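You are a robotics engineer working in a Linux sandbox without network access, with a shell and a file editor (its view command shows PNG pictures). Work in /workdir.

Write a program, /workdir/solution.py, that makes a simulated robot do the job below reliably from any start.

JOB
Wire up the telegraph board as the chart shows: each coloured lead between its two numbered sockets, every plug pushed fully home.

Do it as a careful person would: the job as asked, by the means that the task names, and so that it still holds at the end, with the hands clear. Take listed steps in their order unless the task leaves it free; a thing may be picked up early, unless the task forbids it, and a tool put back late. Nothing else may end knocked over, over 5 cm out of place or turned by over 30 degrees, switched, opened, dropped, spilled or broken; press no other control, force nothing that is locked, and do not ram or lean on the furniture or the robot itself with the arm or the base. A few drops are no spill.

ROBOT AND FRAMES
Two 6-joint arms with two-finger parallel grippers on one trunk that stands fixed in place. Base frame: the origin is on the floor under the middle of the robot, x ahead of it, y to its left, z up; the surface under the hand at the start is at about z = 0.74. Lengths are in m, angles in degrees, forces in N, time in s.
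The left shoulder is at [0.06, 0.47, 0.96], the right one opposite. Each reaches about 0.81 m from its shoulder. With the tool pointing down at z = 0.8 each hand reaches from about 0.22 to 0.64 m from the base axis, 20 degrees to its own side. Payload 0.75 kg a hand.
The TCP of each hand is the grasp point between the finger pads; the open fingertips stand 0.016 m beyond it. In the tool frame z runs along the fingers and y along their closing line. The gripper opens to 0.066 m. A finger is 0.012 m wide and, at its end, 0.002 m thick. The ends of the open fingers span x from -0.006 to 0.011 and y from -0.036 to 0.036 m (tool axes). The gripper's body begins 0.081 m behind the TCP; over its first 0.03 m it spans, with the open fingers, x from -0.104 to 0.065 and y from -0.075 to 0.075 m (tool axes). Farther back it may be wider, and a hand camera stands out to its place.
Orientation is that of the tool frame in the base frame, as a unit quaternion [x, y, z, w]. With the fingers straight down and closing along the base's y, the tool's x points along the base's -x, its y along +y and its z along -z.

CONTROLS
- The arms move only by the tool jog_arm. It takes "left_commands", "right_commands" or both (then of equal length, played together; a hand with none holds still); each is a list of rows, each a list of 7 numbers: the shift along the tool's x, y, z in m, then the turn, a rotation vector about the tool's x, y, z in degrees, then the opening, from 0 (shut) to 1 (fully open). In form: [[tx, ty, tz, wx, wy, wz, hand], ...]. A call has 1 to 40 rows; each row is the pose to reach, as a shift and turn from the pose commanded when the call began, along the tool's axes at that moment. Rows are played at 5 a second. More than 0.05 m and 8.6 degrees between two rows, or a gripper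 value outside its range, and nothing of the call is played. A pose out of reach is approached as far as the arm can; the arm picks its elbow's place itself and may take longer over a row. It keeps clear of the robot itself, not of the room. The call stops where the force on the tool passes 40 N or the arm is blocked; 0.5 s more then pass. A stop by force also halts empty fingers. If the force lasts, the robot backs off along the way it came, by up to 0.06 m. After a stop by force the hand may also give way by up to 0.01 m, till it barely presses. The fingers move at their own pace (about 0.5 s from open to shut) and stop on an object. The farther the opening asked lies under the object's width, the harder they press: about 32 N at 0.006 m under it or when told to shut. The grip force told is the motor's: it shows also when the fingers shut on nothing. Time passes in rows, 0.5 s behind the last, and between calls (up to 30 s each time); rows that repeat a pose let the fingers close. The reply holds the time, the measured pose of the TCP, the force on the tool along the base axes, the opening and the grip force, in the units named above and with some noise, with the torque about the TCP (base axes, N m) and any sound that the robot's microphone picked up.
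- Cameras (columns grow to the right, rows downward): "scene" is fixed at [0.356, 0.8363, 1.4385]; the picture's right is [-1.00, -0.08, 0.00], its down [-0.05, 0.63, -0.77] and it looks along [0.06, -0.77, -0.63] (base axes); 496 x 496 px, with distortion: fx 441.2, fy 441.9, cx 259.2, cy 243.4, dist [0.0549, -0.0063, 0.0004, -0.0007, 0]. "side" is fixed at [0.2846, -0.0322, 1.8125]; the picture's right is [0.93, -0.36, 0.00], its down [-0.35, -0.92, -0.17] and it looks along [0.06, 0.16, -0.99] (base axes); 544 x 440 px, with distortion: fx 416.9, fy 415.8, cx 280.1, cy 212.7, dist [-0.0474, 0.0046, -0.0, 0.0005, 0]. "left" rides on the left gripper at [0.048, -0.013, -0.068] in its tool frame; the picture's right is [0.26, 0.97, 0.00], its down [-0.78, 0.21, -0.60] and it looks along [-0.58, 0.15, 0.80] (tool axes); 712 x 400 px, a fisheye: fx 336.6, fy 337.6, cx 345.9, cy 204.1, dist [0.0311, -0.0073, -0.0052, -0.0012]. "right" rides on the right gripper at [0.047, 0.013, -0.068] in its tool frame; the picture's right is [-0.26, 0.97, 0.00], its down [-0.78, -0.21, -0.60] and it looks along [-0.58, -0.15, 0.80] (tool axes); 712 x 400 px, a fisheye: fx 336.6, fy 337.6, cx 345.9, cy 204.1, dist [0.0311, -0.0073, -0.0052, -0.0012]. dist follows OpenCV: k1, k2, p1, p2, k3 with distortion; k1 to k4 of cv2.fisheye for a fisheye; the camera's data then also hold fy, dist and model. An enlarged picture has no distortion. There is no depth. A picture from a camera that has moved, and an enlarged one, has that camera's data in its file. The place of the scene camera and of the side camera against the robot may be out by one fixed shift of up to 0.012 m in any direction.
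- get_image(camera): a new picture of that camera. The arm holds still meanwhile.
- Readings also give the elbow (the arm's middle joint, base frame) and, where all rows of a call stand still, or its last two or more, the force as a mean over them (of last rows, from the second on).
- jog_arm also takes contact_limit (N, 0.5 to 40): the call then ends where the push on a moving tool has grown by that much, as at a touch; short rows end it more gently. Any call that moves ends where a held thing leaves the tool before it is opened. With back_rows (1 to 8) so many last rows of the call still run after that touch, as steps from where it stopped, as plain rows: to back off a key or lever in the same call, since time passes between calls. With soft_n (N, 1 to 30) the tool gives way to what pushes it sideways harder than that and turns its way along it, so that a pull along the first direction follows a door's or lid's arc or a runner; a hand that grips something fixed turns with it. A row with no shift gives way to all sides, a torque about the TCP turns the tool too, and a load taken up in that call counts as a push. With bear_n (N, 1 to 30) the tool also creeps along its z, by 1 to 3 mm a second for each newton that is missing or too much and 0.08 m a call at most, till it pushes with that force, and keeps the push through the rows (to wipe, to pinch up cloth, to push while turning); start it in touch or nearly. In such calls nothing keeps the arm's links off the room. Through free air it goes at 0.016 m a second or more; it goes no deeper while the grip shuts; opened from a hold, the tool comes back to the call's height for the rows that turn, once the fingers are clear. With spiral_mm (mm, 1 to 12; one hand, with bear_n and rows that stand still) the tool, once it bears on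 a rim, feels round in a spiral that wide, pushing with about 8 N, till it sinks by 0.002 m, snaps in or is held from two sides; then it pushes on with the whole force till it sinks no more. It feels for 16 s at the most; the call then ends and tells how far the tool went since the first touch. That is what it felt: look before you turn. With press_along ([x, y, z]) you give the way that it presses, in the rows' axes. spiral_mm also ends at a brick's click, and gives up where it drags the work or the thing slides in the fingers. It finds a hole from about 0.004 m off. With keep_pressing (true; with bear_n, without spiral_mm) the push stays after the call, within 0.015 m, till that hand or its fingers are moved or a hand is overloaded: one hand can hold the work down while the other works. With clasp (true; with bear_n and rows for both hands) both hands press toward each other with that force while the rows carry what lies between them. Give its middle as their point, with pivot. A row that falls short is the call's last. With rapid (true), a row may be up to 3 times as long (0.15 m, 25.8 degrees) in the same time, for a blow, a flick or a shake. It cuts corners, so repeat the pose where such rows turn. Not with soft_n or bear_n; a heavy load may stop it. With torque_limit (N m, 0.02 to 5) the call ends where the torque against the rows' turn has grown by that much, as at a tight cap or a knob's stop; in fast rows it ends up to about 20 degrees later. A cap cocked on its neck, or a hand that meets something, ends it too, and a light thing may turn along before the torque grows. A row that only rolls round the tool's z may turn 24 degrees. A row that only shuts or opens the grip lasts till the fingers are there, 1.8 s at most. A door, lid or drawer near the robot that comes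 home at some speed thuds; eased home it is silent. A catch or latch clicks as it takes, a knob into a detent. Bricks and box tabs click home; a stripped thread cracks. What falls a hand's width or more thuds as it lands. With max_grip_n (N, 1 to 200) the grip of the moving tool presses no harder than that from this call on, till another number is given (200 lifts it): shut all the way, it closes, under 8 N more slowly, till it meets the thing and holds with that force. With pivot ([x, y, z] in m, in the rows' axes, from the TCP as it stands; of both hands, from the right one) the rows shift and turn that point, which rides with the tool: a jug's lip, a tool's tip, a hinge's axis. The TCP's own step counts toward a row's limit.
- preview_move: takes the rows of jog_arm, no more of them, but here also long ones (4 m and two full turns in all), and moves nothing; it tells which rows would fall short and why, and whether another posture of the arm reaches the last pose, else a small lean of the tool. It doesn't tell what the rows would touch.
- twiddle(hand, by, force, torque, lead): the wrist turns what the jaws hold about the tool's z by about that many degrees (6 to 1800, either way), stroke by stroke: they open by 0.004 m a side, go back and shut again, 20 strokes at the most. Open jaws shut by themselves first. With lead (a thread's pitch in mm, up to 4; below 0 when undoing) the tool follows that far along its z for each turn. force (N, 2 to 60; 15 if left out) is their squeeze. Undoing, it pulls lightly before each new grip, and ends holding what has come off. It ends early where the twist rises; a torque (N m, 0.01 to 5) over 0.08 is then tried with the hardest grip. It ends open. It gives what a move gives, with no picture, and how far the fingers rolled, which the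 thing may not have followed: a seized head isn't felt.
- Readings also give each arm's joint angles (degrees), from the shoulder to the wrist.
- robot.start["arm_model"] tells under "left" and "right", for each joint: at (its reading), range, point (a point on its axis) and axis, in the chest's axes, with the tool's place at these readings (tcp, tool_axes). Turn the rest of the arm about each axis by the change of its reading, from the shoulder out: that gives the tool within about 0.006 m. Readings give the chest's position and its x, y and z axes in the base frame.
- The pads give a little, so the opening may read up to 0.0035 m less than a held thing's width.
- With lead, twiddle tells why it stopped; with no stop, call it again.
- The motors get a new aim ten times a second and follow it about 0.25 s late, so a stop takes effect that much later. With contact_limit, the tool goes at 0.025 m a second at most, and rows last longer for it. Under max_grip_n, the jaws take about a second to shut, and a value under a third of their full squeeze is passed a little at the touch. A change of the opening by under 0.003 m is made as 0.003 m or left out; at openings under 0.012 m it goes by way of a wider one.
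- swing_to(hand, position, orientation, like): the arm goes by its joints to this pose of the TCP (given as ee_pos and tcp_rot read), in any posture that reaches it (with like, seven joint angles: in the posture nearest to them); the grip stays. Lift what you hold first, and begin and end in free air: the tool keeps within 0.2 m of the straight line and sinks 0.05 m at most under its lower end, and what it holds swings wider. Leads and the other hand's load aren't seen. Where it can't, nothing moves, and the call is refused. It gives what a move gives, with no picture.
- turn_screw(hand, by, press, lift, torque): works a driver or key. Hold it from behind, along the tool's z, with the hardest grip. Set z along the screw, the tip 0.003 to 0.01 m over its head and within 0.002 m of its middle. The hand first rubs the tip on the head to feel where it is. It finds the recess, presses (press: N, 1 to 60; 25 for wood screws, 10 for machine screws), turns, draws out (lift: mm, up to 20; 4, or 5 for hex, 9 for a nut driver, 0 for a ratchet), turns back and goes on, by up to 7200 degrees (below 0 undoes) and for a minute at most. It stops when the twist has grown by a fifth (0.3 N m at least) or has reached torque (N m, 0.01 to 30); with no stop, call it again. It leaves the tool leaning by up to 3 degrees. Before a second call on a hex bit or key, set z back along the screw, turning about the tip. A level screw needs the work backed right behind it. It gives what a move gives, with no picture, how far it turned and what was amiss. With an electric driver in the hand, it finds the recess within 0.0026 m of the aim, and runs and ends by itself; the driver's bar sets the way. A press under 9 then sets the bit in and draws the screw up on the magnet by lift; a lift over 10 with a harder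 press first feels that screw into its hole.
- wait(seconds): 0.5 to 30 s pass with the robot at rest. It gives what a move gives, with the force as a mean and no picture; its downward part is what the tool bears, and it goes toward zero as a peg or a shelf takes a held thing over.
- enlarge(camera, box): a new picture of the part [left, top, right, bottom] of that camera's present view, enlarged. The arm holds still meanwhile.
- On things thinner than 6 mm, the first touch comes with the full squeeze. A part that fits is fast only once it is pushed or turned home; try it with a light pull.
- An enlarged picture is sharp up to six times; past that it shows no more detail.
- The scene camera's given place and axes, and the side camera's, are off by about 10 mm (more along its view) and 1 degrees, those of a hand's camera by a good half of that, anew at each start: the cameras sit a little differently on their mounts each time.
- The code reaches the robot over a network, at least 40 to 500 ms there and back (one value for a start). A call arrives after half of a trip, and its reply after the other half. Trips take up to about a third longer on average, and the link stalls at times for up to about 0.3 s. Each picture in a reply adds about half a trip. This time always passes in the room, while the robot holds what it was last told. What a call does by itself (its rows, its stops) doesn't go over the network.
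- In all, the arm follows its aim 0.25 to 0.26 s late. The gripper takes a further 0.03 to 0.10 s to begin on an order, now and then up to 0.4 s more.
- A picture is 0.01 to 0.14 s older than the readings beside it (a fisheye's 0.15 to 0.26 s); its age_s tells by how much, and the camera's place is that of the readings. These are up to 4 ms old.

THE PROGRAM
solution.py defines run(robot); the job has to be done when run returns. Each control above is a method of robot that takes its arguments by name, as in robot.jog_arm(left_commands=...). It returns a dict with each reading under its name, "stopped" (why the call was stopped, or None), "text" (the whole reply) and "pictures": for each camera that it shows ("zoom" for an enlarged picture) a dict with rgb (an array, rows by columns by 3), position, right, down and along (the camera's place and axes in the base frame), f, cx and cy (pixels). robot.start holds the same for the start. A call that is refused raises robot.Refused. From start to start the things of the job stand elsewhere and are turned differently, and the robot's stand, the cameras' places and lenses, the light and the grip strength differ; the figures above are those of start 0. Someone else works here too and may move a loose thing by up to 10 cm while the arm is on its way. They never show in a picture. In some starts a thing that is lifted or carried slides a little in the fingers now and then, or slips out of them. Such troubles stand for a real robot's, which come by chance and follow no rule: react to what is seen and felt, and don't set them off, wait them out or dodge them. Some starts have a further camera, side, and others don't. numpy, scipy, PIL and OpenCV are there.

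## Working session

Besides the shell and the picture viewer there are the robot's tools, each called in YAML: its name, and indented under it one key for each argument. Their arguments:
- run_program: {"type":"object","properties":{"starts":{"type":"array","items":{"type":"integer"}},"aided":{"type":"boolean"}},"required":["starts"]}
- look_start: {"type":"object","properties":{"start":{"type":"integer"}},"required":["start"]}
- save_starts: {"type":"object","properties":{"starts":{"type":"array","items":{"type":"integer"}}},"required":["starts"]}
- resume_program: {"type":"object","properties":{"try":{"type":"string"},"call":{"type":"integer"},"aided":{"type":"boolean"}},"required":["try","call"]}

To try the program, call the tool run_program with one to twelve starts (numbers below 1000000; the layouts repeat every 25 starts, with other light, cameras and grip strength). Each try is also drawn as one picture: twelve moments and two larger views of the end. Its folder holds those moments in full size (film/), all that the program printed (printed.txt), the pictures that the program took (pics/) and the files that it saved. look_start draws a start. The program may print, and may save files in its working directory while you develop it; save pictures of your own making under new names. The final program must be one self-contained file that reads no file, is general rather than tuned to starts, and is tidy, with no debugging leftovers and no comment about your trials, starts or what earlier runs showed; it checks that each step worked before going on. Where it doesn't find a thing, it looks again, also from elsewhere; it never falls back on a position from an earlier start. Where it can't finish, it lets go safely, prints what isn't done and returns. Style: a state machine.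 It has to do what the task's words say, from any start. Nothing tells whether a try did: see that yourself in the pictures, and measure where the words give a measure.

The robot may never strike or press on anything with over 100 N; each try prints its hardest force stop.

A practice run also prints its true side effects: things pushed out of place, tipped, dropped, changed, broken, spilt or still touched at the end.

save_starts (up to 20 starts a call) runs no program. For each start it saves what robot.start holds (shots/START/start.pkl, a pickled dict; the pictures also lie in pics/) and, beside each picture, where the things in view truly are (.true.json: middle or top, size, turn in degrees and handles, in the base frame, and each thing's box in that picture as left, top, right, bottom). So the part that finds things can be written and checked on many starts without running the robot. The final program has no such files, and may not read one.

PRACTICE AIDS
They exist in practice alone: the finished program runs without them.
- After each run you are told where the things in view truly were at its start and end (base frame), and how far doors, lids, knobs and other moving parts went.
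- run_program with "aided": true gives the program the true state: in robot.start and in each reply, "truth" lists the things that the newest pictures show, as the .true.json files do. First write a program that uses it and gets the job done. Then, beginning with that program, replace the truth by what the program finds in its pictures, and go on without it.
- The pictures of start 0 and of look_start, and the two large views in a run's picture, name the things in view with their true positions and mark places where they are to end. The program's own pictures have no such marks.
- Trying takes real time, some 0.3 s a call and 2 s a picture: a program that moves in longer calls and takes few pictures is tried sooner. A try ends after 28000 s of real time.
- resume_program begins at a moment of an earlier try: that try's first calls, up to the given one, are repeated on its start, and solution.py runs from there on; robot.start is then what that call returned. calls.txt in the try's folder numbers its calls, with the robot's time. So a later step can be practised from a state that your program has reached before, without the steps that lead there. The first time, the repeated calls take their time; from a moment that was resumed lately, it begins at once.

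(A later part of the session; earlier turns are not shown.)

```bash
cd /workdir && cat src/g_job.py
```

```text
# ---------------------------------------------------------------- the job

# After so many setbacks a lead is left for later, is pulled out and laid anew, or is given up.
PUT_OFF, LAY_ANEW, GIVE_UP = 4, 8, 24
# What is tried, one after the other, whenever a pin stops in its socket: the force in N, and how far
# the plug is rocked to the side and up.
EFFORTS = ((9, 0, 0), (14, 0, 0), (18, 0, 0), (20, 0, 1.5), (20, 0, -1.5), (20, 1.5, 0), (20, -1.5, 0),
           (24, 0, 0), (27, 0, 0), (27, 0, 1), (27, 0, -1), (27, 0, 0))
LIGHT_TUG, FIRM_TUG = 18, 25  # N, on a lead that is being raised
TRAVEL_Z = TABLE_Z + 0.12  # where an empty hand is clear of the cords

# outlook: a pose of the hand that shows the plug; drag: the force that friction alone shows on the way in
Seat = namedtuple("Seat", "plan socket outlook drag")


class Job:
    """The state machine. Each state is a method that returns the next state, or None at the end."""

    def __init__(self, robot):
        self.link = Link(robot)
        self.arms = [Arm(self.link, hand) for hand in HANDS]
        self.board = Board(self.arms)
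        self.table = Table(self.board)
        self.planner = Planner(self.board, self.table)
        self.arm = None  # the arm at work; the other one is parked
        self.wiring = []  # each socket's colour
        self.order = LEAD_ORDER
        self.seated = {}  # a Seat for each socket that has a plug in it
        self.home = {}  # those whose plug is fully home, each with the number of pops heard until then
        self.colour = self.plan = self.held = self.socket = None
        self.uppermost = None  # the lead that was last drawn free and laid on top of the others
        self.tangled = set()  # leads that are to be pulled out and laid anew
        self.setbacks = Counter()  # for each lead
        self.patience = dict.fromkeys(LEAD_ORDER, LAY_ANEW)  # the setbacks at which a lead counts as tangled
        self.shoves = Counter()  # for each socket, how often its plug was taken again and pushed on
        self.stuck = Counter()  # for each socket, how often its plug would not go home
        self.tries = []  # the part pinched, if any, and the place of each pick-up since the last good one
        self.mishaps = []  # the troubles since the fingers last let go
        self.inspections = 0

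    def run(self):
        state = self.calibrate
        while state:
            try:
                state = state()
            except (Trouble, *FAILED_FITS) as trouble:
                print(f"{state.__name__}: {trouble}")
                self.setbacks[self.colour] += 1
                self.mishaps.append(trouble)
                if state == self.finish:
                    break
                state = self.finish if self.setbacks[self.colour] > GIVE_UP + 2 * PUT_OFF else self.recover
        self.report()

    # states

    def calibrate(self):
        """Find the board, and fit each arm and its camera to views of the sockets and the fingers."""
        for arm in self.arms:
            if arm in self.board.finger_maps:
                continue
            self.use(arm)
            arm.opening = 1.0
            views = [self.first_sight(arm)]
            for depth, y, z, heading, tilt, lean in (
                    (0.17, 0.10, 0.90, -25, 30, 10), (0.10, 0.06, 0.83, 20, 35, 0), (0.09, 0.18, 0.84, -30, 12, -15),
                    (0.18, 0.22, 0.86, -5, 30, 15), (0.10, 0.30, 0.84, -40, 22, 0), (0.09, 0.27, 0.86, 15, 20, 15),
                    (0.14, 0.15, 0.95, -60, 15, 0), (0.14, 0.12, 0.88, 45, 20, -10), (0.06, 0.17, 0.81, 0, 22, 0)):
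                pose = Pose([self.board.face.p[0] - depth, arm.side * (y - 0.03) + 0.03, z],
                            attitude(self.board.heading + arm.side * heading, tilt, arm.side * lean))
                if arm.ease(pose) > 0 and self.board.clearance(pose, FULL_OPENING) > 0.012:
                    arm.move(pose, pause=2)
                    views.append(arm.look())
                    if self.board.note_sockets(views[-1]):
                        self.board.fit()
            self.board.note_fingers(views)
            if self.board.fit() > 2:
                self.board.forget()
                raise Trouble("the views of the board do not agree")
        return self.study_chart

    def study_chart(self):
        """Read which colour belongs in each socket, from one viewpoint after another."""
        for arm in sorted(self.arms, key=lambda arm: arm is not self.arm):
            for y, sight, distance in itertools.product((0.05, -0.03, 0.12), (0.02, 0.0), (0.5, 0.58)):
                plane = self.board.face @ Pose([0.26, y, 0.12], np.eye(3))
                pose = self.planner.vantage(arm, plane.p, distance, (55, 45, 35), PAD_END + [sight, 0, 0])
                if pose:
                    self.use(arm).opening = 1.0
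                    arm.move(pose, pause=2)
                    self.wiring = read_chart(arm.look(), plane)
                    if self.wiring:
                        return self.survey_table
        raise Trouble("the chart could not be read")

    def survey_table(self):
        """See where the loose plugs lie, and settle the order of the leads."""
        for y in -self.arm.side * np.linspace(-0.31, 0.31, 6):
            self.look_at(self.board.face.outward([-0.12, y, PLUG_RADIUS - SOCKET_HEIGHT]))
        self.order = self.planner.order(self.wiring)
        return self.choose_lead

    def choose_lead(self):
        """Take the leads in their order, but put off one that gives much trouble, or begin it anew."""
        for self.colour in sorted(self.order, key=lambda colour: (colour not in self.tangled,
                                                                  self.setbacks[colour] // PUT_OFF)):
            setbacks, ends = self.setbacks[self.colour], self.seated_ends()
            if setbacks >= GIVE_UP:
                continue
            if ends and (self.colour in self.tangled or len(ends) == 1 and setbacks >= self.patience[self.colour]):
                self.patience[self.colour] = setbacks + LAY_ANEW
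                self.plan = self.seated[ends[0]].plan
                return self.pull_out
            self.tangled.discard(self.colour)
            if len(ends) < 2:
                return self.find_plug
        self.colour = None
        return self.inspect

    def find_plug(self):
        """Look for a loose plug of the lead, where one was seen last and then everywhere, and plan its way."""
        for place in self.search_places():
            plugs = self.look_at(place)
            if not plugs:
                continue
            self.plan = self.make_plan(plugs)
            if self.plan and self.plan.spot:
                self.look_at(self.plan.spot.outward(PLUG_MIDDLE), self.plan.grip.arm)
                self.plan = self.make_plan(plugs)
            if self.plan and self.needs_airing():
                self.look_at(self.landing(), self.plan.grip.arm)
            if self.plan:
                return self.pick_up
        self.setbacks[self.colour] += PUT_OFF - 1
        raise Trouble(f"no {self.colour} plug was found within reach")

    def pick_up(self):
        """Look at the plug from close above, choose where to pinch it, and lift it."""
        grip = self.plan.grip
        arm, plug = self.use(grip.arm), self.plan.plug
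        arm.opening = VIEW_WIDTH / FULL_OPENING
        self.tries.append((None, plug.p))
        for _ in range(3):
            tool, middle = grasp_pose(grip, plug), plug.outward(PLUG_MIDDLE)
            arm.move(drawn_back(tool, HOVER + 0.03), drawn_back(tool, HOVER), pause=1)
            view = arm.look_closely(middle, 0.1)
            plugs = self.survey(view, middle, 0.06, plug)
            if not plugs:
                raise Trouble("the plug is not under the hand")
            plug = min(plugs, key=lambda other: np.linalg.norm(other.outward(PLUG_MIDDLE) - middle))
            if self.planner.grip_cost(grip, plug, least_ease=0) == np.inf:
                return self.replan(plug)
            wanted = grasp_pose(grip, plug)
            if (np.linalg.norm(drawn_back(wanted, HOVER).p - arm.pose.p) < 0.012
                    and angle_between(wanted.R[:, 1], arm.pose.R[:, 1]) < 5):
                break
        else:
            raise Trouble("the hand does not get in line with the plug")
        grip = self.planner.best_pinch(grip, plug, self.table.strays(view, plug, self.colour), self.failures(plug))
        self.plan = self.plan._replace(grip=grip, plug=plug)
        if grip.pinch.part != "body":
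            self.plan = self.plan_lay_down(plug)
        self.tries[-1] = grip.pinch.part, plug.p
        arm.opening = grip.pinch.opening / FULL_OPENING
        sunk = self.board.table + PLUG_RADIUS - plug.outward([grip.pinch.x, 0, 0])[2]
        self.lower(grasp_pose(grip, plug).shifted(UP * max(0.0, sunk - 0.001)))
        self.grasp(plug)
        self.lift()
        return self.examine if grip.pinch.part == "body" else self.lay_down

    def examine(self):
        """See how the lifted plug sits in the fingers; if badly, or with another cord on it, put it back."""
        view, plug = self.measure_hold()
        if not plug or under_cord(view, plug, self.colour) and sum(part == "body" for part, _ in self.tries) < 5:
            self.setbacks[self.colour] += 0.5
            self.plan = self.plan._replace(spot=self.plan.plug)
            return self.lay_down
        self.tries = []
        return self.draw_free if self.needs_airing() else self.lay_down if self.plan.spot else self.insert

    def draw_free(self):
        """Raise the lead until it hangs clear of all others, then lay its other end down on top of them."""
        landing = self.landing()
        rise, passage, descent = self.planner.airing(self.plan, self.held, landing)
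        for pose in rise:
            self.tug(pose)
        self.arm.move(*passage, step=0.02, pause=5)
        self.arm.move(*descent, step=0.015)
        self.uppermost = self.colour
        self.table.last_seen[self.colour] = [landing]
        return self.lay_down if self.plan.spot else self.insert

    def lay_down(self):
        """Put the held plug down on the planned spot, to be looked for and taken afresh."""
        arm, tool = self.arm, grasp_pose(self.plan.grip, self.plan.spot)
        arm.move(tool.shifted(UP * (CARRY_HEIGHT - PLUG_RADIUS)), step=0.018)
        self.lower(tool, 0.025)
        self.let_go()
        self.table.last_seen[self.colour].insert(0, self.plan.spot.outward(PLUG_MIDDLE))
        self.setbacks[self.colour] += 0.5
        return self.choose_lead

    def insert(self):
        """Bring the plug before its socket, measure both in one picture and push; if it jams, aim anew."""
        arm, index = self.arm, self.plan.socket
        self.socket, lean = self.board.socket(index), self.planner.approach(arm, self.held, index)[1]
        arm.move(socket_pose(self.socket, self.held, lean, STANDOFF + 0.027, CARRY_HEIGHT - SOCKET_HEIGHT), step=0.022)
        for y, z in ((0, 0), (0, 0), (0, 1.5), (0, -1.5), (1.5, 0), (-1.5, 0), (0, 3), (0, -3)):
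            self.line_up(lean)
            aim = np.array([0, y, z]) / 1000
            drag = self.steer_in(aim)
            if self.tip()[0] < 0.003 and np.linalg.norm((self.tip() - aim)[1:]) > 0.005:
                arm.relax()
                continue
            self.push(drag, EFFORTS)
            if index in self.home or self.tip()[0] > 0.0045 and self.measure_hold()[1] and self.tip()[0] > 0.003:
                self.seated[index] = Seat(self.plan, self.socket, drawn_back(arm.pose, HOVER).shifted(0.03 * UP), drag)
                self.shoves[index] = 0
                self.let_go()
                return self.confirm
        raise Trouble(f"the pin does not find socket {index + 1}")

    def confirm(self):
        """Check that the plug is home, by its snap and in a picture; if it is not, take it again and push on.

        If it sticks time and again, a lead that runs past the socket may be pinched under its nose.
        """
        index = self.plan.socket
        for attempt in range(4):
            gap = self.gap(index)
            if gap < self.most_gap(index):
                self.home[index] = self.link.sounds["pop"]
                return self.choose_lead
            if gap > 0.0025:
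                self.home.pop(index, None)
            if attempt < 3:
                self.shoves[index] += 1
                self.take_seated(gap)
                self.push(self.seated[index].drag, EFFORTS[1:3] + EFFORTS[7:8] if index in self.home else EFFORTS[1:])
                self.let_go()
        self.home.pop(index, None)
        self.setbacks[self.colour] += PUT_OFF
        self.stuck[index] += 1
        if self.stuck[index] == 2:
            self.tangled |= ({self.wiring[other] for other in self.seated if other < index}
                             & {self.wiring[other] for other in self.seated if other > index})
        return self.pull_out if self.setbacks[self.colour] < GIVE_UP else self.choose_lead

    def pull_out(self):
        """Draw a plug from its socket again, to put it down or to lay its whole lead anew."""
        index = self.plan.socket
        if len(self.seated_ends()) == 1:
            self.tangled.discard(self.colour)
        self.take_seated(self.gap(index))
        arm, way = self.arm, self.socket.R[:, 0]
        for force in (10, 14, 18, 22, 26, 30, 30, 30):
            arm.press(self.held.p, -self.seated[index].drag - force * way)
            if self.tip()[0] < 0 or not self.holding():
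                break
        arm.relax()
        if self.tip()[0] >= 0 or not self.holding():
            self.let_go()
            self.tangled.discard(self.colour)
            raise Trouble(f"the plug does not come out of socket {index + 1}")
        del self.seated[index]
        self.home.pop(index, None)
        self.uppermost = None
        self.lift()
        self.plan = self.plan._replace(grip=self.plan.grip._replace(pinch=PINCHES[0]))
        if not self.seated_ends() and not self.tangled:
            return self.draw_free
        self.plan = self.plan_lay_down(arm.pose @ self.held)
        return self.lay_down

    def inspect(self):
        """Look at every plug once more, as the later leads may have pulled at it."""
        self.inspections += 1
        for index in sorted(self.seated, key=lambda index: (self.seated[index].plan.grip.arm is not self.arm, index)):
            self.colour = self.wiring[index]
            doubtful = self.gap(index) > self.most_gap(index) or index not in self.home
            if doubtful and self.setbacks[self.colour] < GIVE_UP and self.inspections <= 12:
                return self.confirm
            if doubtful:
                self.home.pop(index, None)
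        return self.finish

    def recover(self):
        """Get the hand clear, and put down what it still holds. A lead that has snagged is laid anew."""
        arm = self.arm
        if self.holding() and len(self.mishaps) <= 3:
< truncated lines 293-356 >
...  def landing(self):
        """Where the lead's free plug is to come down: farther from the board each time that the lead is laid anew."""
        distance = 0.125 + 0.02 * (self.setbacks[self.colour] // LAY_ANEW)
        return self.planner.landing(self.plan, self.free_sockets(), distance)

    def failures(self, plug):
        """How often each kind of pinch has failed on a plug where it lies."""
        return Counter(part for part, place in self.tries if np.linalg.norm(place - plug.p) < 0.035)

    def search_places(self):
        anchor = self.anchor()
        known = list(self.table.last_seen[self.colour])
        grid = [self.board.face.outward([x, y, PLUG_RADIUS - SOCKET_HEIGHT])
                for x in (-0.1, -0.19) for y in np.arange(-0.42, 0.43, 0.105)]
        if anchor is not None:
            known = [anchor + capped(place - anchor, CORD_LENGTH) for place in known]
            grid = [place for place in grid if np.linalg.norm(place - anchor) < CORD_LENGTH + 0.08]
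        start = known[0] if known else self.arm.pose.p
        pending = known + sorted(grid, key=lambda place: np.linalg.norm(place - start) - place[0])
        visited = []
        while pending:
            visited.append(pending.pop(0))
            yield visited[-1]
            pending = [place for place in self.table.last_seen[self.colour] + pending
                       if all(np.linalg.norm(place - other) > 0.04 for other in visited)]

    def look_at(self, place, arm=None):
        """Survey the table around a place; returns the lead's loose plugs there."""
        arm = arm or max(self.arms, key=lambda arm: arm.side * place[1] + 0.1 * (arm is self.arm))
        pose = self.planner.vantage(arm, place, 0.25)
        if not pose:
            return []
        self.use(arm).move(*arm.way_up(TRAVEL_Z), pose, pause=1)
        if arm.opening < 1:
            arm.set_fingers(FULL_OPENING)
        return self.survey(arm.look(), place, 0.18)

    def survey(self, view, place, radius, *known):
        colours = {colour for index, colour in enumerate(self.wiring) if index not in self.seated}
        return self.table.survey(view, place, radius, colours, self.seated, {self.colour: known}).get(self.colour, [])

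    def make_plan(self, plugs):
        """Choose a plug and its way. The left plug goes to the left socket, so that the cord makes no loop."""
        plans = []
        for plug in plugs:
            sockets, middle = self.free_sockets(), plug.outward(PLUG_MIDDLE)
            partners = [place for place in self.table.last_seen[self.colour] if np.linalg.norm(place - middle) > 0.01]
            if partners and len(sockets) > 1:
                sockets = sockets[:1] if plug.inward(partners[0])[1] < 0 else sockets[1:]
            plan = self.planner.direct(plug, sockets)
            cost = self.planner.clutter_cost(plug) + 2 * sum(self.failures(plug).values()) + (plan.cost if plan else 5)
            plans.append((cost, plug, sockets, plan))
        for _, plug, sockets, plan in sorted(plans, key=lambda entry: entry[0]):
            plan = plan or self.planner.relay(plug, sockets, self.anchor())
            if plan:
                return plan
        return None

    def replan(self, plug):
        """Plan again for a plug that turns out to lie otherwise than it seemed from afar."""
        self.setbacks[self.colour] += 0.5
        self.plan = self.make_plan([plug])
        if not self.plan or self.setbacks[self.colour] >= GIVE_UP:
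            raise Trouble("no hand can take the plug as it lies")
        return self.pick_up

    def plan_lay_down(self, plug):
        """Keep the grip, and find a free spot for the plug; failing that, it goes back to where it lay."""
        return (self.planner.relay(plug, self.free_sockets(), self.anchor(), [(0.0, self.plan.grip)])
                or self.plan._replace(spot=self.plan.plug))

    def measure_hold(self):
        """Measure the plug in the fingers, where it may have slid; returns the view, and the plug if it shows."""
        arm, fits = self.arm, []
        self.check_hold()
        view = arm.look_closely((arm.pose @ self.held).outward(0.2 * PIN_TIP), 0.085)

        def between_pads(plug):
            now = view.tool.inverse() @ plug
            shift = now.outward(GRIP_POINT) - expected.outward(GRIP_POINT)
            return [*(shift / [0.002, 0.0003, 0.002]), *(expected.R.T @ now.R[:, 0])[1:] / [0.01, 0.05]]

        for slide in (0, 0.005, -0.005, 0.01, -0.01, 0.015):
            expected = self.held @ Pose([slide, 0, 0], np.eye(3))
            fits.append(fit_plug(view, view.tool @ expected, self.colour, between_pads))
            if fits[-1][1] > 0.86:
                break
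        plug, agreement = max(fits, key=lambda fit: fit[1])
        if agreement < 0.66:
            return view, None
        self.held = squeezed(view.tool.inverse() @ plug)
        return view, plug

    def gap(self, index):
        """Go and look how far a seated plug is from home. Where it hardly shows, go by the sounds heard."""
        self.plan, self.socket, outlook, _ = self.seated[index]
        arm = self.use(self.plan.grip.arm)
        arm.opening = VIEW_WIDTH / FULL_OPENING
        arm.move(*arm.way_up(outlook.p[2]), outlook, pause=1)
        view = arm.look_closely(self.socket.outward(PLUG_MIDDLE), 0.085)
        ring = fit_ring(view, self.socket, self.socket.outward(PLUG_SKIN), 0.006)
        socket = self.socket = ring or self.socket

        def in_socket(plug):
            depth, y, z = socket.inward(plug.p) / 0.0001
            return [5 * max(0.0, depth - 6), y, z, *(socket.R.T @ plug.R[:, 0])[1:] / 0.03]

        fits = [fit_plug(view, socket @ Pose([-gap, 0, 0], np.eye(3)), self.wiring[index], in_socket)
                for gap in (0, 0.003, 0.006, 0.01)]
        plug, agreement = max(fits, key=lambda fit: fit[1])
        if agreement > 0.62:
            return -socket.inward(plug.p)[0] - (0 if ring else 0.0008)
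        return 0.0 if agreement > 0.3 and self.home.get(index) == self.link.sounds["pop"] else 0.004

    def most_gap(self, index):
        """The gap that a picture may show before a plug that is home; it grows as pushing on proves useless."""
        limits = (0.0002, 0.0005, 0.0007) if index in self.home else (-np.inf, 0.0002, 0.0002)
        return limits[min(self.shoves[index], 2)] + 0.0005 * (self.stuck[index] >= 2)

    # moving

    def use(self, arm):
        """Make an arm the one at work, and park the other."""
        for other in self.arms:
            if other is not arm and self.arm in (other, None):
                other.move(*other.way_up(TRAVEL_Z), Pose([0.33, other.side * 0.45, 1.0], attitude(0, 0)))
        self.arm = arm
        return arm

    def take_seated(self, gap):
        """Shut the fingers on a plug that is this far from home in its socket."""
        arm, index, held = self.arm, self.plan.socket, usual_hold(self.plan.grip.tilt)
        tool = socket_pose(self.socket, held, self.planner.approach(arm, held, index)[1], gap + 0.003)
        arm.opening = GRASP_WIDTH / FULL_OPENING
        arm.move(drawn_back(tool, HOVER))
        self.lower(tool)
        arm.set_fingers(0)
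        if arm.width < 0.008:
            del self.seated[index]
            self.home.pop(index, None)
            raise Trouble(f"the plug has left socket {index + 1}")
        self.held = squeezed(arm.pose.inverse() @ self.socket @ Pose([-gap, 0, 0], np.eye(3)))

    def lower(self, tool, leeway=0.0045):
        """Go along the fingers to a pose, in small steps at the end, and stop at a touch."""
        arm, way, goal = self.arm, tool.R[:, 2], tool.outward(PAD_END)
        arm.move(drawn_back(tool, 0.028), drawn_back(tool, 0.018), step=0.015)
        miss, idle, waits = goal - arm.pose.outward(PAD_END), arm.force[2], 0
        for _ in range(11):
            left = way @ miss
            if left < 0.0007 or idle - arm.force[2] > (3 if left < 0.003 else 7):
                break
            step = min(left, 0.006)
            if 0.012 < left < 0.02 and np.linalg.norm(miss - left * way) > 0.0017 and waits < 3:
                step, waits = 0.0007, waits + 1
            arm.creep(PAD_END, goal, way, step)
            miss = goal - arm.pose.outward(PAD_END)
            if left < 0.002 and way @ miss > 0.7 * left:
                break
        if idle - arm.force[2] > 2.5:
            arm.relax()
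        if way @ miss > leeway:
            raise Trouble("something is in the fingers' way")

    def grasp(self, plug):
        """Shut the fingers on a plug. If they catch a cord beside it too, shut them again higher up."""
        arm = self.arm
        arm.set_fingers(0)
        if arm.width > 0.0126:
            arm.set_fingers(0.021)
            arm.settle(arm.pose.shifted(0.0035 * UP), 0.001)
            arm.set_fingers(0)
        if arm.width > 0.013 or arm.width < 0.0095 and self.plan.grip.pinch.part == "body":
            raise Trouble(f"the fingers shut to {1000 * arm.width:.1f} mm, which is not a plug")
        self.held = squeezed(arm.pose.inverse() @ plug)

    def holding(self):
        return self.held is not None and (self.arm.width > 0.008 or self.plan.grip.pinch.part != "body")

    def check_hold(self):
        if not self.holding():
            raise Trouble("the plug has left the fingers")

    def lift(self):
        """Draw the held plug's pin out from under any cord, then raise it, without stretching its own cord."""
        arm, anchor, plug = self.arm, self.anchor(), self.arm.pose @ self.held
        tail = plug.outward(PLUG_TAIL)
        goal = self.board.face.inward(tail - 0.03 * plug.R[:, 0])
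        goal = self.board.face.outward([min(goal[0], -0.09), goal[1], CARRY_HEIGHT - SOCKET_HEIGHT])
        if anchor is not None:
            goal = anchor + capped(goal - anchor, CORD_LENGTH - 0.04)
        path = [arm.pose.shifted(shift) for shift in (0.004 * UP, 0.008 * UP - 0.028 * plug.R[:, 0], goal - tail)]
        if min(map(arm.ease, path)) < 0 or self.board.clearance(path[1], arm.width) < 0.004:
            path = [arm.pose.shifted(UP * (goal - tail)[2])]
        arm.move(*path, step=0.02)
        self.check_hold()

    def tug(self, pose):
        """Raise the held lead gently. The joints' friction alone can stop the hand once, but a snag does so twice."""
        try:
            self.arm.move(pose, step=0.02, contact_limit=LIGHT_TUG)
        except Snag:
            self.check_hold()
            self.arm.move(pose, step=0.02, contact_limit=FIRM_TUG)
        self.check_hold()

    def line_up(self, lean):
        """Stop the held plug before its socket, measure the two, and put the pin in line with the hole."""
        arm = self.arm
        for _ in range(3):
            aside = peek(arm, self.held, self.socket, lean)
            self.draw_up(lean, aside)
            view, plug = self.measure_hold()
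            if not plug:
                raise Trouble("the plug does not sit in the fingers as it should")
            self.socket = fit_ring(view, self.socket, plug.outward(PLUG_HULL), 0.012) or self.socket
            if (angle_between(arm.pose.R @ self.held.R[:, 0], self.socket.R[:, 0]) < 4
                    and np.linalg.norm(self.tip()[1:] - [aside, 0]) < 0.006):
                break
        if self.board.clearance(socket_pose(self.socket, self.held, lean, 0.006), arm.width) < 0.001:
            raise Trouble("the plug is held too near its pin")
        if abs(self.tip()[1]) > 0.005:
            self.draw_up(lean, 0.0)

    def draw_up(self, lean, aside):
        """Come to the standoff from behind, so that the joints' play lies as it will on the way in."""
        way_in = [socket_pose(self.socket, self.held, lean, STANDOFF + more, aside=aside) for more in (0.018, 0)]
        self.arm.move(*way_in, step=0.012, pause=1)
        self.arm.settle(way_in[-1], 0.004)

    def tip(self):
        """Where the held plug's pin ends, in the socket's frame."""
        return self.socket.inward((self.arm.pose @ self.held).outward(PIN_TIP))

    def alignment(self, side=0.0, up=0.0):
        """A step of the turn that puts the held plug in line with its socket, or so many degrees off."""
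        miss = np.cross(self.arm.pose.R @ self.held.R[:, 0], self.socket.R @ [1, np.radians(side), np.radians(up)])
        return 0.8 * capped(miss, 0.05) * (np.linalg.norm(miss) > np.radians(0.4))

    def steer_in(self, aim):
        """Steer the pin to a point of the socket, until it meets resistance; returns the force read before that."""
        arm, way, forces, waits = self.arm, self.socket.R[:, 0], [], 0
        for _ in range(20):
            depth, *aside = self.tip() - aim
            if depth < -0.003 or not forces:
                forces.append(arm.force)
            drag = np.mean(forces[-3:], 0)
            if depth > 0.004 or depth > -0.003 and way @ (arm.force - drag) > 4:
                break
            step = np.clip(-0.4 * depth, 0.003, 0.006)
            if -0.006 < depth < -0.0015 and np.linalg.norm(aside) > (0.0008 if waits < 4 else 0.002):
                if waits == 7:
                    raise Snag("something pulls the plug aside")
                step, waits = 0.0007 * (waits < 3), waits + 1
            turn = self.alignment() if depth < -0.007 else ZERO
            arm.creep(self.held.outward(PIN_TIP), self.socket.outward(aim), way, step, turn)
        return drag

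    def push(self, drag, efforts):
        """Press the plug on until it snaps home, jams outside the hole, or the efforts are spent."""
        arm, way, snaps = self.arm, self.socket.R[:, 0], self.link.sounds["snap"]
        start, effort = self.tip(), 0
        try:
            for _ in range(20):
                force, *rock = efforts[effort]
                before = self.tip()[0]
                arm.press(self.held.p, drag + force * way, self.alignment(*rock))
                depth, *aside = self.tip() - start * [0, 1, 1]
                effort += depth - before < 0.0015
                spent = effort >= len(efforts[:3] if depth < 0.003 else efforts[:7] if depth < 0.0045 else efforts)
                astray = depth > PIN_LENGTH + 0.004 or np.linalg.norm(aside) > 0.005
                cramped = self.board.clearance(arm.pose, arm.width) < 0.0005
                if self.link.sounds["snap"] > snaps or spent or astray or cramped:
                    break
            if self.link.sounds["snap"] > snaps and self.board.clearance(arm.pose, arm.width) > 0.003:
                arm.press(self.held.p, drag + max(force + 3, 16) * way, self.alignment())
            arm.relax()
        except Trouble:
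            self.check_hold()
        if self.link.sounds["snap"] > snaps:
            self.home[self.plan.socket] = self.link.sounds["pop"]

    def let_go(self):
        arm = self.arm
        if arm.opening == 0:
            arm.set_fingers(0.026)
        self.held, self.mishaps = None, []
        arm.move(drawn_back(arm.pose, HOVER), step=0.015, pause=1)


def run(robot):
    Job(robot).run()
```

run_program:
  starts: [57001,58003,59004,60005,61006,62007,63008,64009,65015,66016,67017,68021]

```text
start 57001: the program ran to its end; ended at 795 s after 564 calls; force stops 0; side effects: none; picture: runs/045_start57001/film.png
truly, at the start (base frame, m): red lead middle [0.328, 0.242, 0.743]; red plug middle [0.432, 0.286, 0.746], turned -82.0 degrees; red plug middle [0.44, 0.23, 0.746], turned -82.0 degrees; blue lead middle [0.388, -0.189, 0.743]; blue plug middle [0.498, -0.159, 0.746], turned -89.0 degrees; blue plug middle [0.499, -0.215, 0.746], turned -89.0 degrees; green lead middle [0.337, 0.103, 0.743]; green plug middle [0.45, 0.096, 0.746], turned -108.0 degrees; green plug middle [0.433, 0.042, 0.746], turned -108.0 degrees; yellow lead middle [0.391, 0.336, 0.743]; yellow plug middle [0.5, 0.36, 0.746], turned -88.0 degrees; yellow plug middle [0.502, 0.304, 0.746], turned -88.0 degrees; white lead middle [0.367, -0.011, 0.743]; white plug middle [0.48, -0.013, 0.746], turned -105.0 degrees; white plug middle [0.465, -0.067, 0.746], turned -105.0 degrees
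truly, at the end (base frame, m): red lead middle [0.432, 0.232, 0.758]; red plug middle [0.532, 0.344, 0.776], turned -90.0 degrees; red plug middle [0.532, 0.126, 0.776], turned -90.0 degrees; blue lead middle [0.432, -0.042, 0.755]; blue plug middle [0.532, 0.074, 0.776], turned -90.0 degrees; blue plug middle [0.532, -0.144, 0.776], turned -90.0 degrees; green lead middle [0.444, -0.097, 0.768]; green plug middle [0.532, -0.196, 0.776], turned -90.0 degrees; green plug middle [0.532, -0.061, 0.776], turned 90.0 degrees; yellow lead middle [0.433, 0.105, 0.756]; yellow plug middle [0.532, 0.209, 0.776], turned -90.0 degrees; yellow plug middle [0.532, -0.009, 0.776], turned -90.0 degrees; white lead middle [0.425, 0.328, 0.756]; white plug middle [0.532, 0.396, 0.776], turned -91.0 degrees; white plug middle [0.532, 0.261, 0.776], turned -90.0 degrees

start 58003: the program ran to its end; ended at 824 s after 502 calls; force stops 0; side effects: none; picture: runs/045_start58003/film.png
truly, at the start (base frame, m): red lead middle [0.323, 0.156, 0.743]; red plug middle [0.396, 0.244, 0.746], turned -54.0 degrees; red plug middle [0.428, 0.198, 0.746], turned -54.0 degrees; blue lead middle [0.368, -0.205, 0.743]; blue plug middle [0.481, -0.219, 0.746], turned -111.0 degrees; blue plug middle [0.461, -0.271, 0.746], turned -111.0 degrees; green lead middle [0.324, 0.048, 0.744]; green plug middle [0.422, 0.102, 0.747], turned -72.0 degrees; green plug middle [0.437, 0.053, 0.746], turned -75.0 degrees; yellow lead middle [0.366, 0.299, 0.743]; yellow plug middle [0.476, 0.303, 0.746], turned -95.0 degrees; yellow plug middle [0.471, 0.247, 0.746], turned -95.0 degrees; white lead middle [0.293, -0.019, 0.744]; white plug middle [0.406, -0.002, 0.747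], turned -94.0 degrees; white plug middle [0.399, -0.057, 0.746], turned -97.0 degrees
truly, at the end (base frame, m): red lead middle [0.431, 0.239, 0.759]; red plug middle [0.532, 0.344, 0.776], turned -90.0 degrees; red plug middle [0.532, 0.126, 0.776], turned -90.0 degrees; blue lead middle [0.432, -0.037, 0.757]; blue plug middle [0.532, 0.074, 0.776], turned -90.0 degrees; blue plug middle [0.532, -0.144, 0.776], turned -90.0 degrees; green lead middle [0.425, -0.129, 0.755]; green plug middle [0.532, -0.061, 0.776], turned -90.0 degrees; green plug middle [0.532, -0.196, 0.776], turned -90.0 degrees; yellow lead middle [0.432, 0.107, 0.756]; yellow plug middle [0.532, 0.209, 0.776], turned -90.0 degrees; yellow plug middle [0.532, -0.009, 0.776], turned -91.0 degrees; white lead middle [0.424, 0.332, 0.756]; white plug middle [0.532, 0.396, 0.776], turned -90.0 degrees; white plug middle [0.532, 0.261, 0.776], turned -90.0 degrees

start 59004: the program ran to its end; ended at 806 s after 510 calls; force stops 0; side effects: none; picture: runs/045_start59004/film.png
truly, at the start (base frame, m): red lead middle [0.365, 0.317, 0.744]; red plug middle [0.478, 0.325, 0.746], turned -100.0 degrees; red plug middle [0.468, 0.27, 0.746], turned -101.0 degrees; blue lead middle [0.274, -0.079, 0.743]; blue plug middle [0.387, -0.081, 0.747], turned -105.0 degrees; blue plug middle [0.373, -0.135, 0.746], turned -105.0 degrees; green lead middle [0.33, 0.097, 0.743]; green plug middle [0.432, 0.146, 0.746], turned -78.0 degrees; green plug middle [0.443, 0.091, 0.746], turned -78.0 degrees; yellow lead middle [0.336, 0.384, 0.743]; yellow plug middle [0.424, 0.455, 0.746], turned -65.0 degrees; yellow plug middle [0.448, 0.405, 0.747], turned -66.0 degrees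; white lead middle [0.322, -0.017, 0.743]; white plug middle [0.417, 0.045, 0.746], turned -71.0 degrees; white plug middle [0.435, -0.008, 0.746], turned -71.0 degrees
truly, at the end (base frame, m): red lead middle [0.432, 0.286, 0.757]; red plug middle [0.532, 0.394, 0.776], turned -90.0 degrees; red plug middle [0.532, 0.176, 0.776], turned -90.0 degrees; blue lead middle [0.432, 0.013, 0.757]; blue plug middle [0.532, 0.124, 0.776], turned -90.0 degrees; blue plug middle [0.532, -0.094, 0.776], turned -90.0 degrees; green lead middle [0.425, -0.081, 0.755]; green plug middle [0.532, -0.011, 0.776], turned -90.0 degrees; green plug middle [0.532, -0.146, 0.776], turned -90.0 degrees; yellow lead middle [0.454, 0.131, 0.766]; yellow plug middle [0.532, 0.041, 0.776], turned 90.0 degrees; yellow plug middle [0.532, 0.259, 0.776], turned -90.0 degrees; white lead middle [0.424, 0.379, 0.756]; white plug middle [0.532, 0.446, 0.776], turned -90.0 degrees; white plug middle [0.532, 0.311, 0.776], turned -90.0 degrees

start 60005: the program ran to its end; ended at 806 s after 567 calls; force stops 0; side effects: none; picture: runs/045_start60005/film.png
truly, at the start (base frame, m): red lead middle [0.334, 0.288, 0.743]; red plug middle [0.446, 0.281, 0.747], turned -110.0 degrees; red plug middle [0.429, 0.226, 0.746], turned -108.0 degrees; blue lead middle [0.371, -0.225, 0.743]; blue plug middle [0.468, -0.166, 0.746], turned -73.0 degrees; blue plug middle [0.484, -0.22, 0.746], turned -73.0 degrees; green lead middle [0.364, 0.172, 0.744]; green plug middle [0.479, 0.188, 0.746], turned -96.0 degrees; green plug middle [0.468, 0.13, 0.747], turned -96.0 degrees; yellow lead middle [0.36, 0.368, 0.744]; yellow plug middle [0.46, 0.423, 0.746], turned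 -76.0 degrees; yellow plug middle [0.473, 0.369, 0.746], turned -76.0 degrees; white lead middle [0.38, 0.083, 0.743]; white plug middle [0.491, 0.061, 0.746], turned -116.0 degrees; white plug middle [0.467, 0.01, 0.746], turned -116.0 degrees
truly, at the end (base frame, m): red lead middle [0.432, 0.236, 0.757]; red plug middle [0.532, 0.344, 0.776], turned -90.0 degrees; red plug middle [0.532, 0.126, 0.776], turned -90.0 degrees; blue lead middle [0.433, -0.037, 0.755]; blue plug middle [0.532, 0.074, 0.776], turned -90.0 degrees; blue plug middle [0.532, -0.144, 0.776], turned -90.0 degrees; green lead middle [0.45, -0.155, 0.767]; green plug middle [0.532, -0.196, 0.776], turned -114.0 degrees; green plug middle [0.532, -0.061, 0.776], turned -90.0 degrees; yellow lead middle [0.433, 0.1, 0.756]; yellow plug middle [0.532, 0.209, 0.776], turned -90.0 degrees; yellow plug middle [0.532, -0.009, 0.776], turned -91.0 degrees; white lead middle [0.426, 0.329, 0.755]; white plug middle [0.532, 0.396, 0.776], turned -90.0 degrees; white plug middle [0.532, 0.261, 0.776], turned -90.0 degrees
pick_up: the plug is not under the hand

start 61006: the program ran to its end; ended at 727 s after 489 calls; force stops 0; side effects: none; picture: runs/045_start61006/film.png
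truly, at the start (base frame, m): red lead middle [0.368, 0.352, 0.743]; red plug middle [0.481, 0.345, 0.746], turned -108.0 degrees; red plug middle [0.464, 0.292, 0.746], turned -108.0 degrees; blue lead middle [0.359, -0.152, 0.743]; blue plug middle [0.471, -0.171, 0.746], turned -114.0 degrees; blue plug middle [0.448, -0.222, 0.746], turned -114.0 degrees; green lead middle [0.345, 0.2, 0.743]; green plug middle [0.456, 0.226, 0.746], turned -91.0 degrees; green plug middle [0.455, 0.17, 0.746], turned -91.0 degrees; yellow lead middle [0.35, 0.481, 0.743]; yellow plug middle [0.463, 0.492, 0.746], turned -99.0 degrees; yellow plug middle [0.455, 0.436, 0.746], turned -99.0 degrees; white lead middle [0.369, 0.008, 0.743]; white plug middle [0.481, 0.025, 0.746], turned -96.0 degrees; white plug middle [0.475, -0.031, 0.746], turned -96.0 degrees
truly, at the end (base frame, m): red lead middle [0.432, 0.287, 0.757]; red plug middle [0.532, 0.394, 0.776], turned -90.0 degrees; red plug middle [0.532, 0.176, 0.776], turned -90.0 degrees; blue lead middle [0.432, 0.013, 0.757]; blue plug middle [0.532, 0.124, 0.776], turned -90.0 degrees; blue plug middle [0.532, -0.094, 0.776], turned -90.0 degrees; green lead middle [0.425, -0.08, 0.755]; green plug middle [0.532, -0.011, 0.776], turned -90.0 degrees; green plug middle [0.532, -0.146, 0.776], turned -90.0 degrees; yellow lead middle [0.433, 0.152, 0.756]; yellow plug middle [0.532, 0.259, 0.776], turned -90.0 degrees; yellow plug middle [0.532, 0.041, 0.776], turned -90.0 degrees; white lead middle [0.424, 0.378, 0.756]; white plug middle [0.531, 0.446, 0.776], turned -90.0 degrees; white plug middle [0.532, 0.311, 0.776], turned -90.0 degrees

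start 62007: the program ran to its end; ended at 895 s after 512 calls; force stops 0; side effects: none; picture: runs/045_start62007/film.png
truly, at the start (base frame, m): red lead middle [0.309, 0.276, 0.743]; red plug middle [0.423, 0.28, 0.746], turned -102.0 degrees; red plug middle [0.411, 0.225, 0.746], turned -102.0 degrees; blue lead middle [0.308, -0.173, 0.743]; blue plug middle [0.408, -0.118, 0.746], turned -75.0 degrees; blue plug middle [0.422, -0.173, 0.746], turned -75.0 degrees; green lead middle [0.31, 0.145, 0.743]; green plug middle [0.422, 0.131, 0.746], turned -112.0 degrees; green plug middle [0.402, 0.079, 0.746], turned -112.0 degrees; yellow lead middle [0.299, 0.441, 0.743]; yellow plug middle [0.413, 0.438, 0.746], turned -106.0 degrees; yellow plug middle [0.397, 0.384, 0.746], turned -106.0 degrees; white lead middle [0.241, 0.015, 0.742]; white plug middle [0.339, 0.073, 0.746], turned -73.0 degrees; white plug middle [0.355, 0.019, 0.746], turned -73.0 degrees
truly, at the end (base frame, m): red lead middle [0.382, 0.288, 0.758]; red plug middle [0.482, 0.394, 0.776], turned -90.0 degrees; red plug middle [0.482, 0.176, 0.776], turned -90.0 degrees; blue lead middle [0.382, 0.013, 0.756]; blue plug middle [0.482, 0.124, 0.776], turned -90.0 degrees; blue plug middle [0.482, -0.094, 0.776], turned -90.0 degrees; green lead middle [0.375, -0.078, 0.755]; green plug middle [0.482, -0.011, 0.776], turned -90.0 degrees; green plug middle [0.482, -0.146, 0.776], turned -90.0 degrees; yellow lead middle [0.383, 0.15, 0.754]; yellow plug middle [0.482, 0.259, 0.776], turned -90.0 degrees; yellow plug middle [0.482, 0.041, 0.776], turned -90.0 degrees; white lead middle [0.373, 0.377, 0.758]; white plug middle [0.482, 0.446, 0.776], turned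 -90.0 degrees; white plug middle [0.482, 0.311, 0.776], turned -90.0 degrees

start 63008: the program ran to its end; ended at 922 s after 508 calls; force stops 0; side effects: none; picture: runs/045_start63008/film.png
truly, at the start (base frame, m): red lead middle [0.299, 0.2, 0.743]; red plug middle [0.413, 0.25, 0.746], turned -78.0 degrees; red plug middle [0.404, 0.173, 0.747], turned -88.0 degrees; blue lead middle [0.313, -0.262, 0.743]; blue plug middle [0.4, -0.189, 0.746], turned -64.0 degrees; blue plug middle [0.425, -0.24, 0.746], turned -64.0 degrees; green lead middle [0.334, 0.091, 0.743]; green plug middle [0.442, 0.144, 0.746], turned -84.0 degrees; green plug middle [0.443, 0.0, 0.747], turned -115.0 degrees; yellow lead middle [0.309, 0.368, 0.743]; yellow plug middle [0.417, 0.403, 0.746], turned -86.0 degrees; yellow plug middle [0.421, 0.347, 0.746], turned -86.0 degrees; white lead middle [0.382, 0.041, 0.743]; white plug middle [0.495, 0.031, 0.746], turned -110.0 degrees; white plug middle [0.476, -0.023, 0.746], turned -109.0 degrees
truly, at the end (base frame, m): red lead middle [0.431, 0.231, 0.763]; red plug middle [0.532, 0.344, 0.776], turned -91.0 degrees; red plug middle [0.532, 0.126, 0.776], turned -90.0 degrees; blue lead middle [0.432, -0.037, 0.757]; blue plug middle [0.532, 0.074, 0.776], turned -90.0 degrees; blue plug middle [0.532, -0.144, 0.776], turned -90.0 degrees; green lead middle [0.425, -0.122, 0.756]; green plug middle [0.532, -0.061, 0.776], turned -90.0 degrees; green plug middle [0.532, -0.196, 0.776], turned -90.0 degrees; yellow lead middle [0.433, 0.09, 0.76]; yellow plug middle [0.532, -0.009, 0.776], turned 90.0 degrees; yellow plug middle [0.532, 0.209, 0.776], turned -90.0 degrees; white lead middle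 [0.424, 0.329, 0.757]; white plug middle [0.532, 0.396, 0.776], turned -90.0 degrees; white plug middle [0.532, 0.261, 0.776], turned -90.0 degrees

start 64009: the program ran to its end; ended at 971 s after 527 calls; force stops 0; side effects: none; picture: runs/045_start64009/film.png
truly, at the start (base frame, m): red lead middle [0.369, 0.28, 0.744]; red plug middle [0.48, 0.257, 0.746], turned -116.0 degrees; red plug middle [0.455, 0.207, 0.747], turned -117.0 degrees; blue lead middle [0.295, -0.203, 0.742]; blue plug middle [0.388, -0.166, 0.746], turned -88.0 degrees; blue plug middle [0.422, -0.231, 0.746], turned -93.0 degrees; green lead middle [0.362, 0.178, 0.743]; green plug middle [0.469, 0.141, 0.746], turned -125.0 degrees; green plug middle [0.437, 0.095, 0.746], turned -124.0 degrees; yellow lead middle [0.333, 0.398, 0.743]; yellow plug middle [0.446, 0.397, 0.746], turned -105.0 degrees; yellow plug middle [0.432, 0.343, 0.746], turned -105.0 degrees; white lead middle [0.289, -0.084, 0.742]; white plug middle [0.387, -0.009, 0.746], turned -59.0 degrees; white plug middle [0.391, -0.066, 0.746], turned -64.0 degrees
truly, at the end (base frame, m): red lead middle [0.432, 0.235, 0.757]; red plug middle [0.532, 0.344, 0.776], turned -90.0 degrees; red plug middle [0.532, 0.126, 0.776], turned -90.0 degrees; blue lead middle [0.432, -0.04, 0.756]; blue plug middle [0.532, 0.074, 0.776], turned -90.0 degrees; blue plug middle [0.532, -0.144, 0.776], turned -90.0 degrees; green lead middle [0.443, -0.099, 0.77]; green plug middle [0.532, -0.196, 0.776], turned -90.0 degrees; green plug middle [0.532, -0.061, 0.776], turned 90.0 degrees; yellow lead middle [0.436, 0.086, 0.768]; yellow plug middle [0.532, -0.009, 0.776], turned 90.0 degrees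; yellow plug middle [0.532, 0.209, 0.776], turned -90.0 degrees; white lead middle [0.424, 0.327, 0.756]; white plug middle [0.532, 0.396, 0.776], turned -90.0 degrees; white plug middle [0.532, 0.261, 0.776], turned -90.0 degrees

start 65015: the program ran to its end; ended at 840 s after 508 calls; force stops 0; side effects: none; picture: runs/045_start65015/film.png
truly, at the start (base frame, m): red lead middle [0.318, 0.323, 0.744]; red plug middle [0.431, 0.316, 0.747], turned -109.0 degrees; red plug middle [0.414, 0.262, 0.746], turned -108.0 degrees; blue lead middle [0.26, -0.14, 0.739]; blue plug middle [0.37, -0.115, 0.746], turned -91.0 degrees; blue plug middle [0.369, -0.171, 0.746], turned -91.0 degrees; green lead middle [0.323, 0.141, 0.743]; green plug middle [0.425, 0.191, 0.746], turned -78.0 degrees; green plug middle [0.436, 0.136, 0.746], turned -78.0 degrees; yellow lead middle [0.37, 0.388, 0.743]; yellow plug middle [0.473, 0.436, 0.746], turned -79.0 degrees; yellow plug middle [0.484, 0.381, 0.746], turned -79.0 degrees; white lead middle [0.378, -0.077, 0.743]; white plug middle [0.471, -0.012, 0.746], turned -69.0 degrees; white plug middle [0.49, -0.065, 0.746], turned -69.0 degrees
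truly, at the end (base frame, m): red lead middle [0.432, 0.283, 0.757]; red plug middle [0.532, 0.394, 0.776], turned -90.0 degrees; red plug middle [0.532, 0.176, 0.776], turned -90.0 degrees; blue lead middle [0.432, 0.016, 0.756]; blue plug middle [0.532, 0.124, 0.776], turned -90.0 degrees; blue plug middle [0.532, -0.094, 0.776], turned -90.0 degrees; green lead middle [0.425, -0.077, 0.755]; green plug middle [0.531, -0.011, 0.776], turned -90.0 degrees; green plug middle [0.532, -0.146, 0.776], turned -90.0 degrees; yellow lead middle [0.434, 0.147, 0.755]; yellow plug middle [0.532, 0.259, 0.776], turned -90.0 degrees; yellow plug middle [0.532, 0.041, 0.776], turned -90.0 degrees; white lead middle [0.425, 0.378, 0.755]; white plug middle [0.532, 0.446, 0.776], turned -90.0 degrees; white plug middle [0.532, 0.311, 0.776], turned -90.0 degrees

start 66016: the program ran to its end; ended at 980 s after 562 calls; force stops 0; side effects: none; picture: runs/045_start66016/film.png
truly, at the start (base frame, m): red lead middle [0.383, 0.187, 0.743]; red plug middle [0.481, 0.243, 0.746], turned -74.0 degrees; red plug middle [0.496, 0.189, 0.746], turned -74.0 degrees; blue lead middle [0.395, -0.299, 0.743]; blue plug middle [0.482, -0.227, 0.746], turned -65.0 degrees; blue plug middle [0.506, -0.278, 0.746], turned -65.0 degrees; green lead middle [0.333, 0.03, 0.743]; green plug middle [0.43, 0.088, 0.746], turned -73.0 degrees; green plug middle [0.447, 0.035, 0.746], turned -73.0 degrees; yellow lead middle [0.315, 0.359, 0.743]; yellow plug middle [0.426, 0.38, 0.746], turned -93.0 degrees; yellow plug middle [0.423, 0.324, 0.746], turned -93.0 degrees; white lead middle [0.365, -0.13, 0.743]; white plug middle [0.449, -0.055, 0.746], turned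 -63.0 degrees; white plug middle [0.475, -0.105, 0.746], turned -63.0 degrees
truly, at the end (base frame, m): red lead middle [0.432, 0.239, 0.757]; red plug middle [0.531, 0.344, 0.776], turned -90.0 degrees; red plug middle [0.532, 0.126, 0.776], turned -90.0 degrees; blue lead middle [0.432, -0.04, 0.757]; blue plug middle [0.532, 0.074, 0.776], turned -90.0 degrees; blue plug middle [0.532, -0.144, 0.776], turned -90.0 degrees; green lead middle [0.425, -0.129, 0.755]; green plug middle [0.532, -0.061, 0.776], turned -90.0 degrees; green plug middle [0.532, -0.196, 0.776], turned -90.0 degrees; yellow lead middle [0.433, 0.099, 0.755]; yellow plug middle [0.532, 0.209, 0.776], turned -90.0 degrees; yellow plug middle [0.531, -0.009, 0.776], turned -91.0 degrees; white lead middle [0.424, 0.331, 0.755]; white plug middle [0.531, 0.396, 0.776], turned -90.0 degrees; white plug middle [0.532, 0.261, 0.776], turned -90.0 degrees
insert: the plug is held too near its pin

start 67017: the program ran to its end; ended at 798 s after 569 calls; force stops 0; side effects: none; picture: runs/045_start67017/film.png
truly, at the start (base frame, m): red lead middle [0.313, 0.255, 0.744]; red plug middle [0.426, 0.259, 0.746], turned -102.0 degrees; red plug middle [0.414, 0.204, 0.747], turned -102.0 degrees; blue lead middle [0.37, -0.162, 0.743]; blue plug middle [0.474, -0.207, 0.746], turned -128.0 degrees; blue plug middle [0.44, -0.251, 0.746], turned -128.0 degrees; green lead middle [0.366, 0.206, 0.743]; green plug middle [0.479, 0.196, 0.746], turned -109.0 degrees; green plug middle [0.461, 0.143, 0.746], turned -109.0 degrees; yellow lead middle [0.285, 0.388, 0.742]; yellow plug middle [0.394, 0.42, 0.746], turned -88.0 degrees; yellow plug middle [0.396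, 0.364, 0.746], turned -88.0 degrees; white lead middle [0.379, 0.072, 0.743]; white plug middle [0.489, 0.045, 0.746], turned -118.0 degrees; white plug middle [0.463, -0.005, 0.746], turned -118.0 degrees
truly, at the end (base frame, m): red lead middle [0.432, 0.232, 0.759]; red plug middle [0.532, 0.344, 0.776], turned -90.0 degrees; red plug middle [0.532, 0.126, 0.776], turned -90.0 degrees; blue lead middle [0.432, -0.043, 0.756]; blue plug middle [0.532, 0.074, 0.776], turned -90.0 degrees; blue plug middle [0.532, -0.144, 0.776], turned -90.0 degrees; green lead middle [0.442, -0.098, 0.77]; green plug middle [0.532, -0.196, 0.776], turned -90.0 degrees; green plug middle [0.532, -0.061, 0.776], turned 90.0 degrees; yellow lead middle [0.433, 0.103, 0.757]; yellow plug middle [0.532, 0.209, 0.776], turned -90.0 degrees; yellow plug middle [0.532, -0.009, 0.776], turned -91.0 degrees; white lead middle [0.424, 0.329, 0.756]; white plug middle [0.532, 0.396, 0.776], turned -90.0 degrees; white plug middle [0.532, 0.261, 0.776], turned -90.0 degrees

start 68021: the program ran to its end; ended at 796 s after 528 calls; force stops 0; side effects: none; picture: runs/045_start68021/film.png
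truly, at the start (base frame, m): red lead middle [0.367, 0.285, 0.744]; red plug middle [0.466, 0.341, 0.747], turned -75.0 degrees; red plug middle [0.481, 0.287, 0.746], turned -75.0 degrees; blue lead middle [0.321, -0.101, 0.743]; blue plug middle [0.433, -0.116, 0.746], turned -112.0 degrees; blue plug middle [0.412, -0.168, 0.746], turned -112.0 degrees; green lead middle [0.335, 0.11, 0.744]; green plug middle [0.435, 0.162, 0.746], turned -77.0 degrees; green plug middle [0.448, 0.107, 0.746], turned -77.0 degrees; yellow lead middle [0.374, 0.361, 0.743]; yellow plug middle [0.444, 0.45, 0.746], turned -53.0 degrees; yellow plug middle [0.479, 0.406, 0.746], turned -53.0 degrees; white lead middle [0.371, 0.062, 0.743]; white plug middle [0.481, 0.036, 0.746], turned -118.0 degrees; white plug middle [0.455, -0.014, 0.746], turned -118.0 degrees
truly, at the end (base frame, m): red lead middle [0.432, 0.285, 0.758]; red plug middle [0.532, 0.394, 0.776], turned -90.0 degrees; red plug middle [0.532, 0.176, 0.776], turned -90.0 degrees; blue lead middle [0.433, 0.014, 0.757]; blue plug middle [0.532, 0.124, 0.776], turned -90.0 degrees; blue plug middle [0.532, -0.094, 0.776], turned -90.0 degrees; green lead middle [0.425, -0.081, 0.755]; green plug middle [0.532, -0.011, 0.776], turned -90.0 degrees; green plug middle [0.532, -0.146, 0.776], turned -90.0 degrees; yellow lead middle [0.434, 0.151, 0.754]; yellow plug middle [0.532, 0.259, 0.776], turned -90.0 degrees; yellow plug middle [0.532, 0.041, 0.776], turned -90.0 degrees; white lead middle [0.425, 0.378, 0.755]; white plug middle [0.532, 0.446, 0.776], turned -90.0 degrees; white plug middle [0.532, 0.311, 0.776], turned -90.0 degrees
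```

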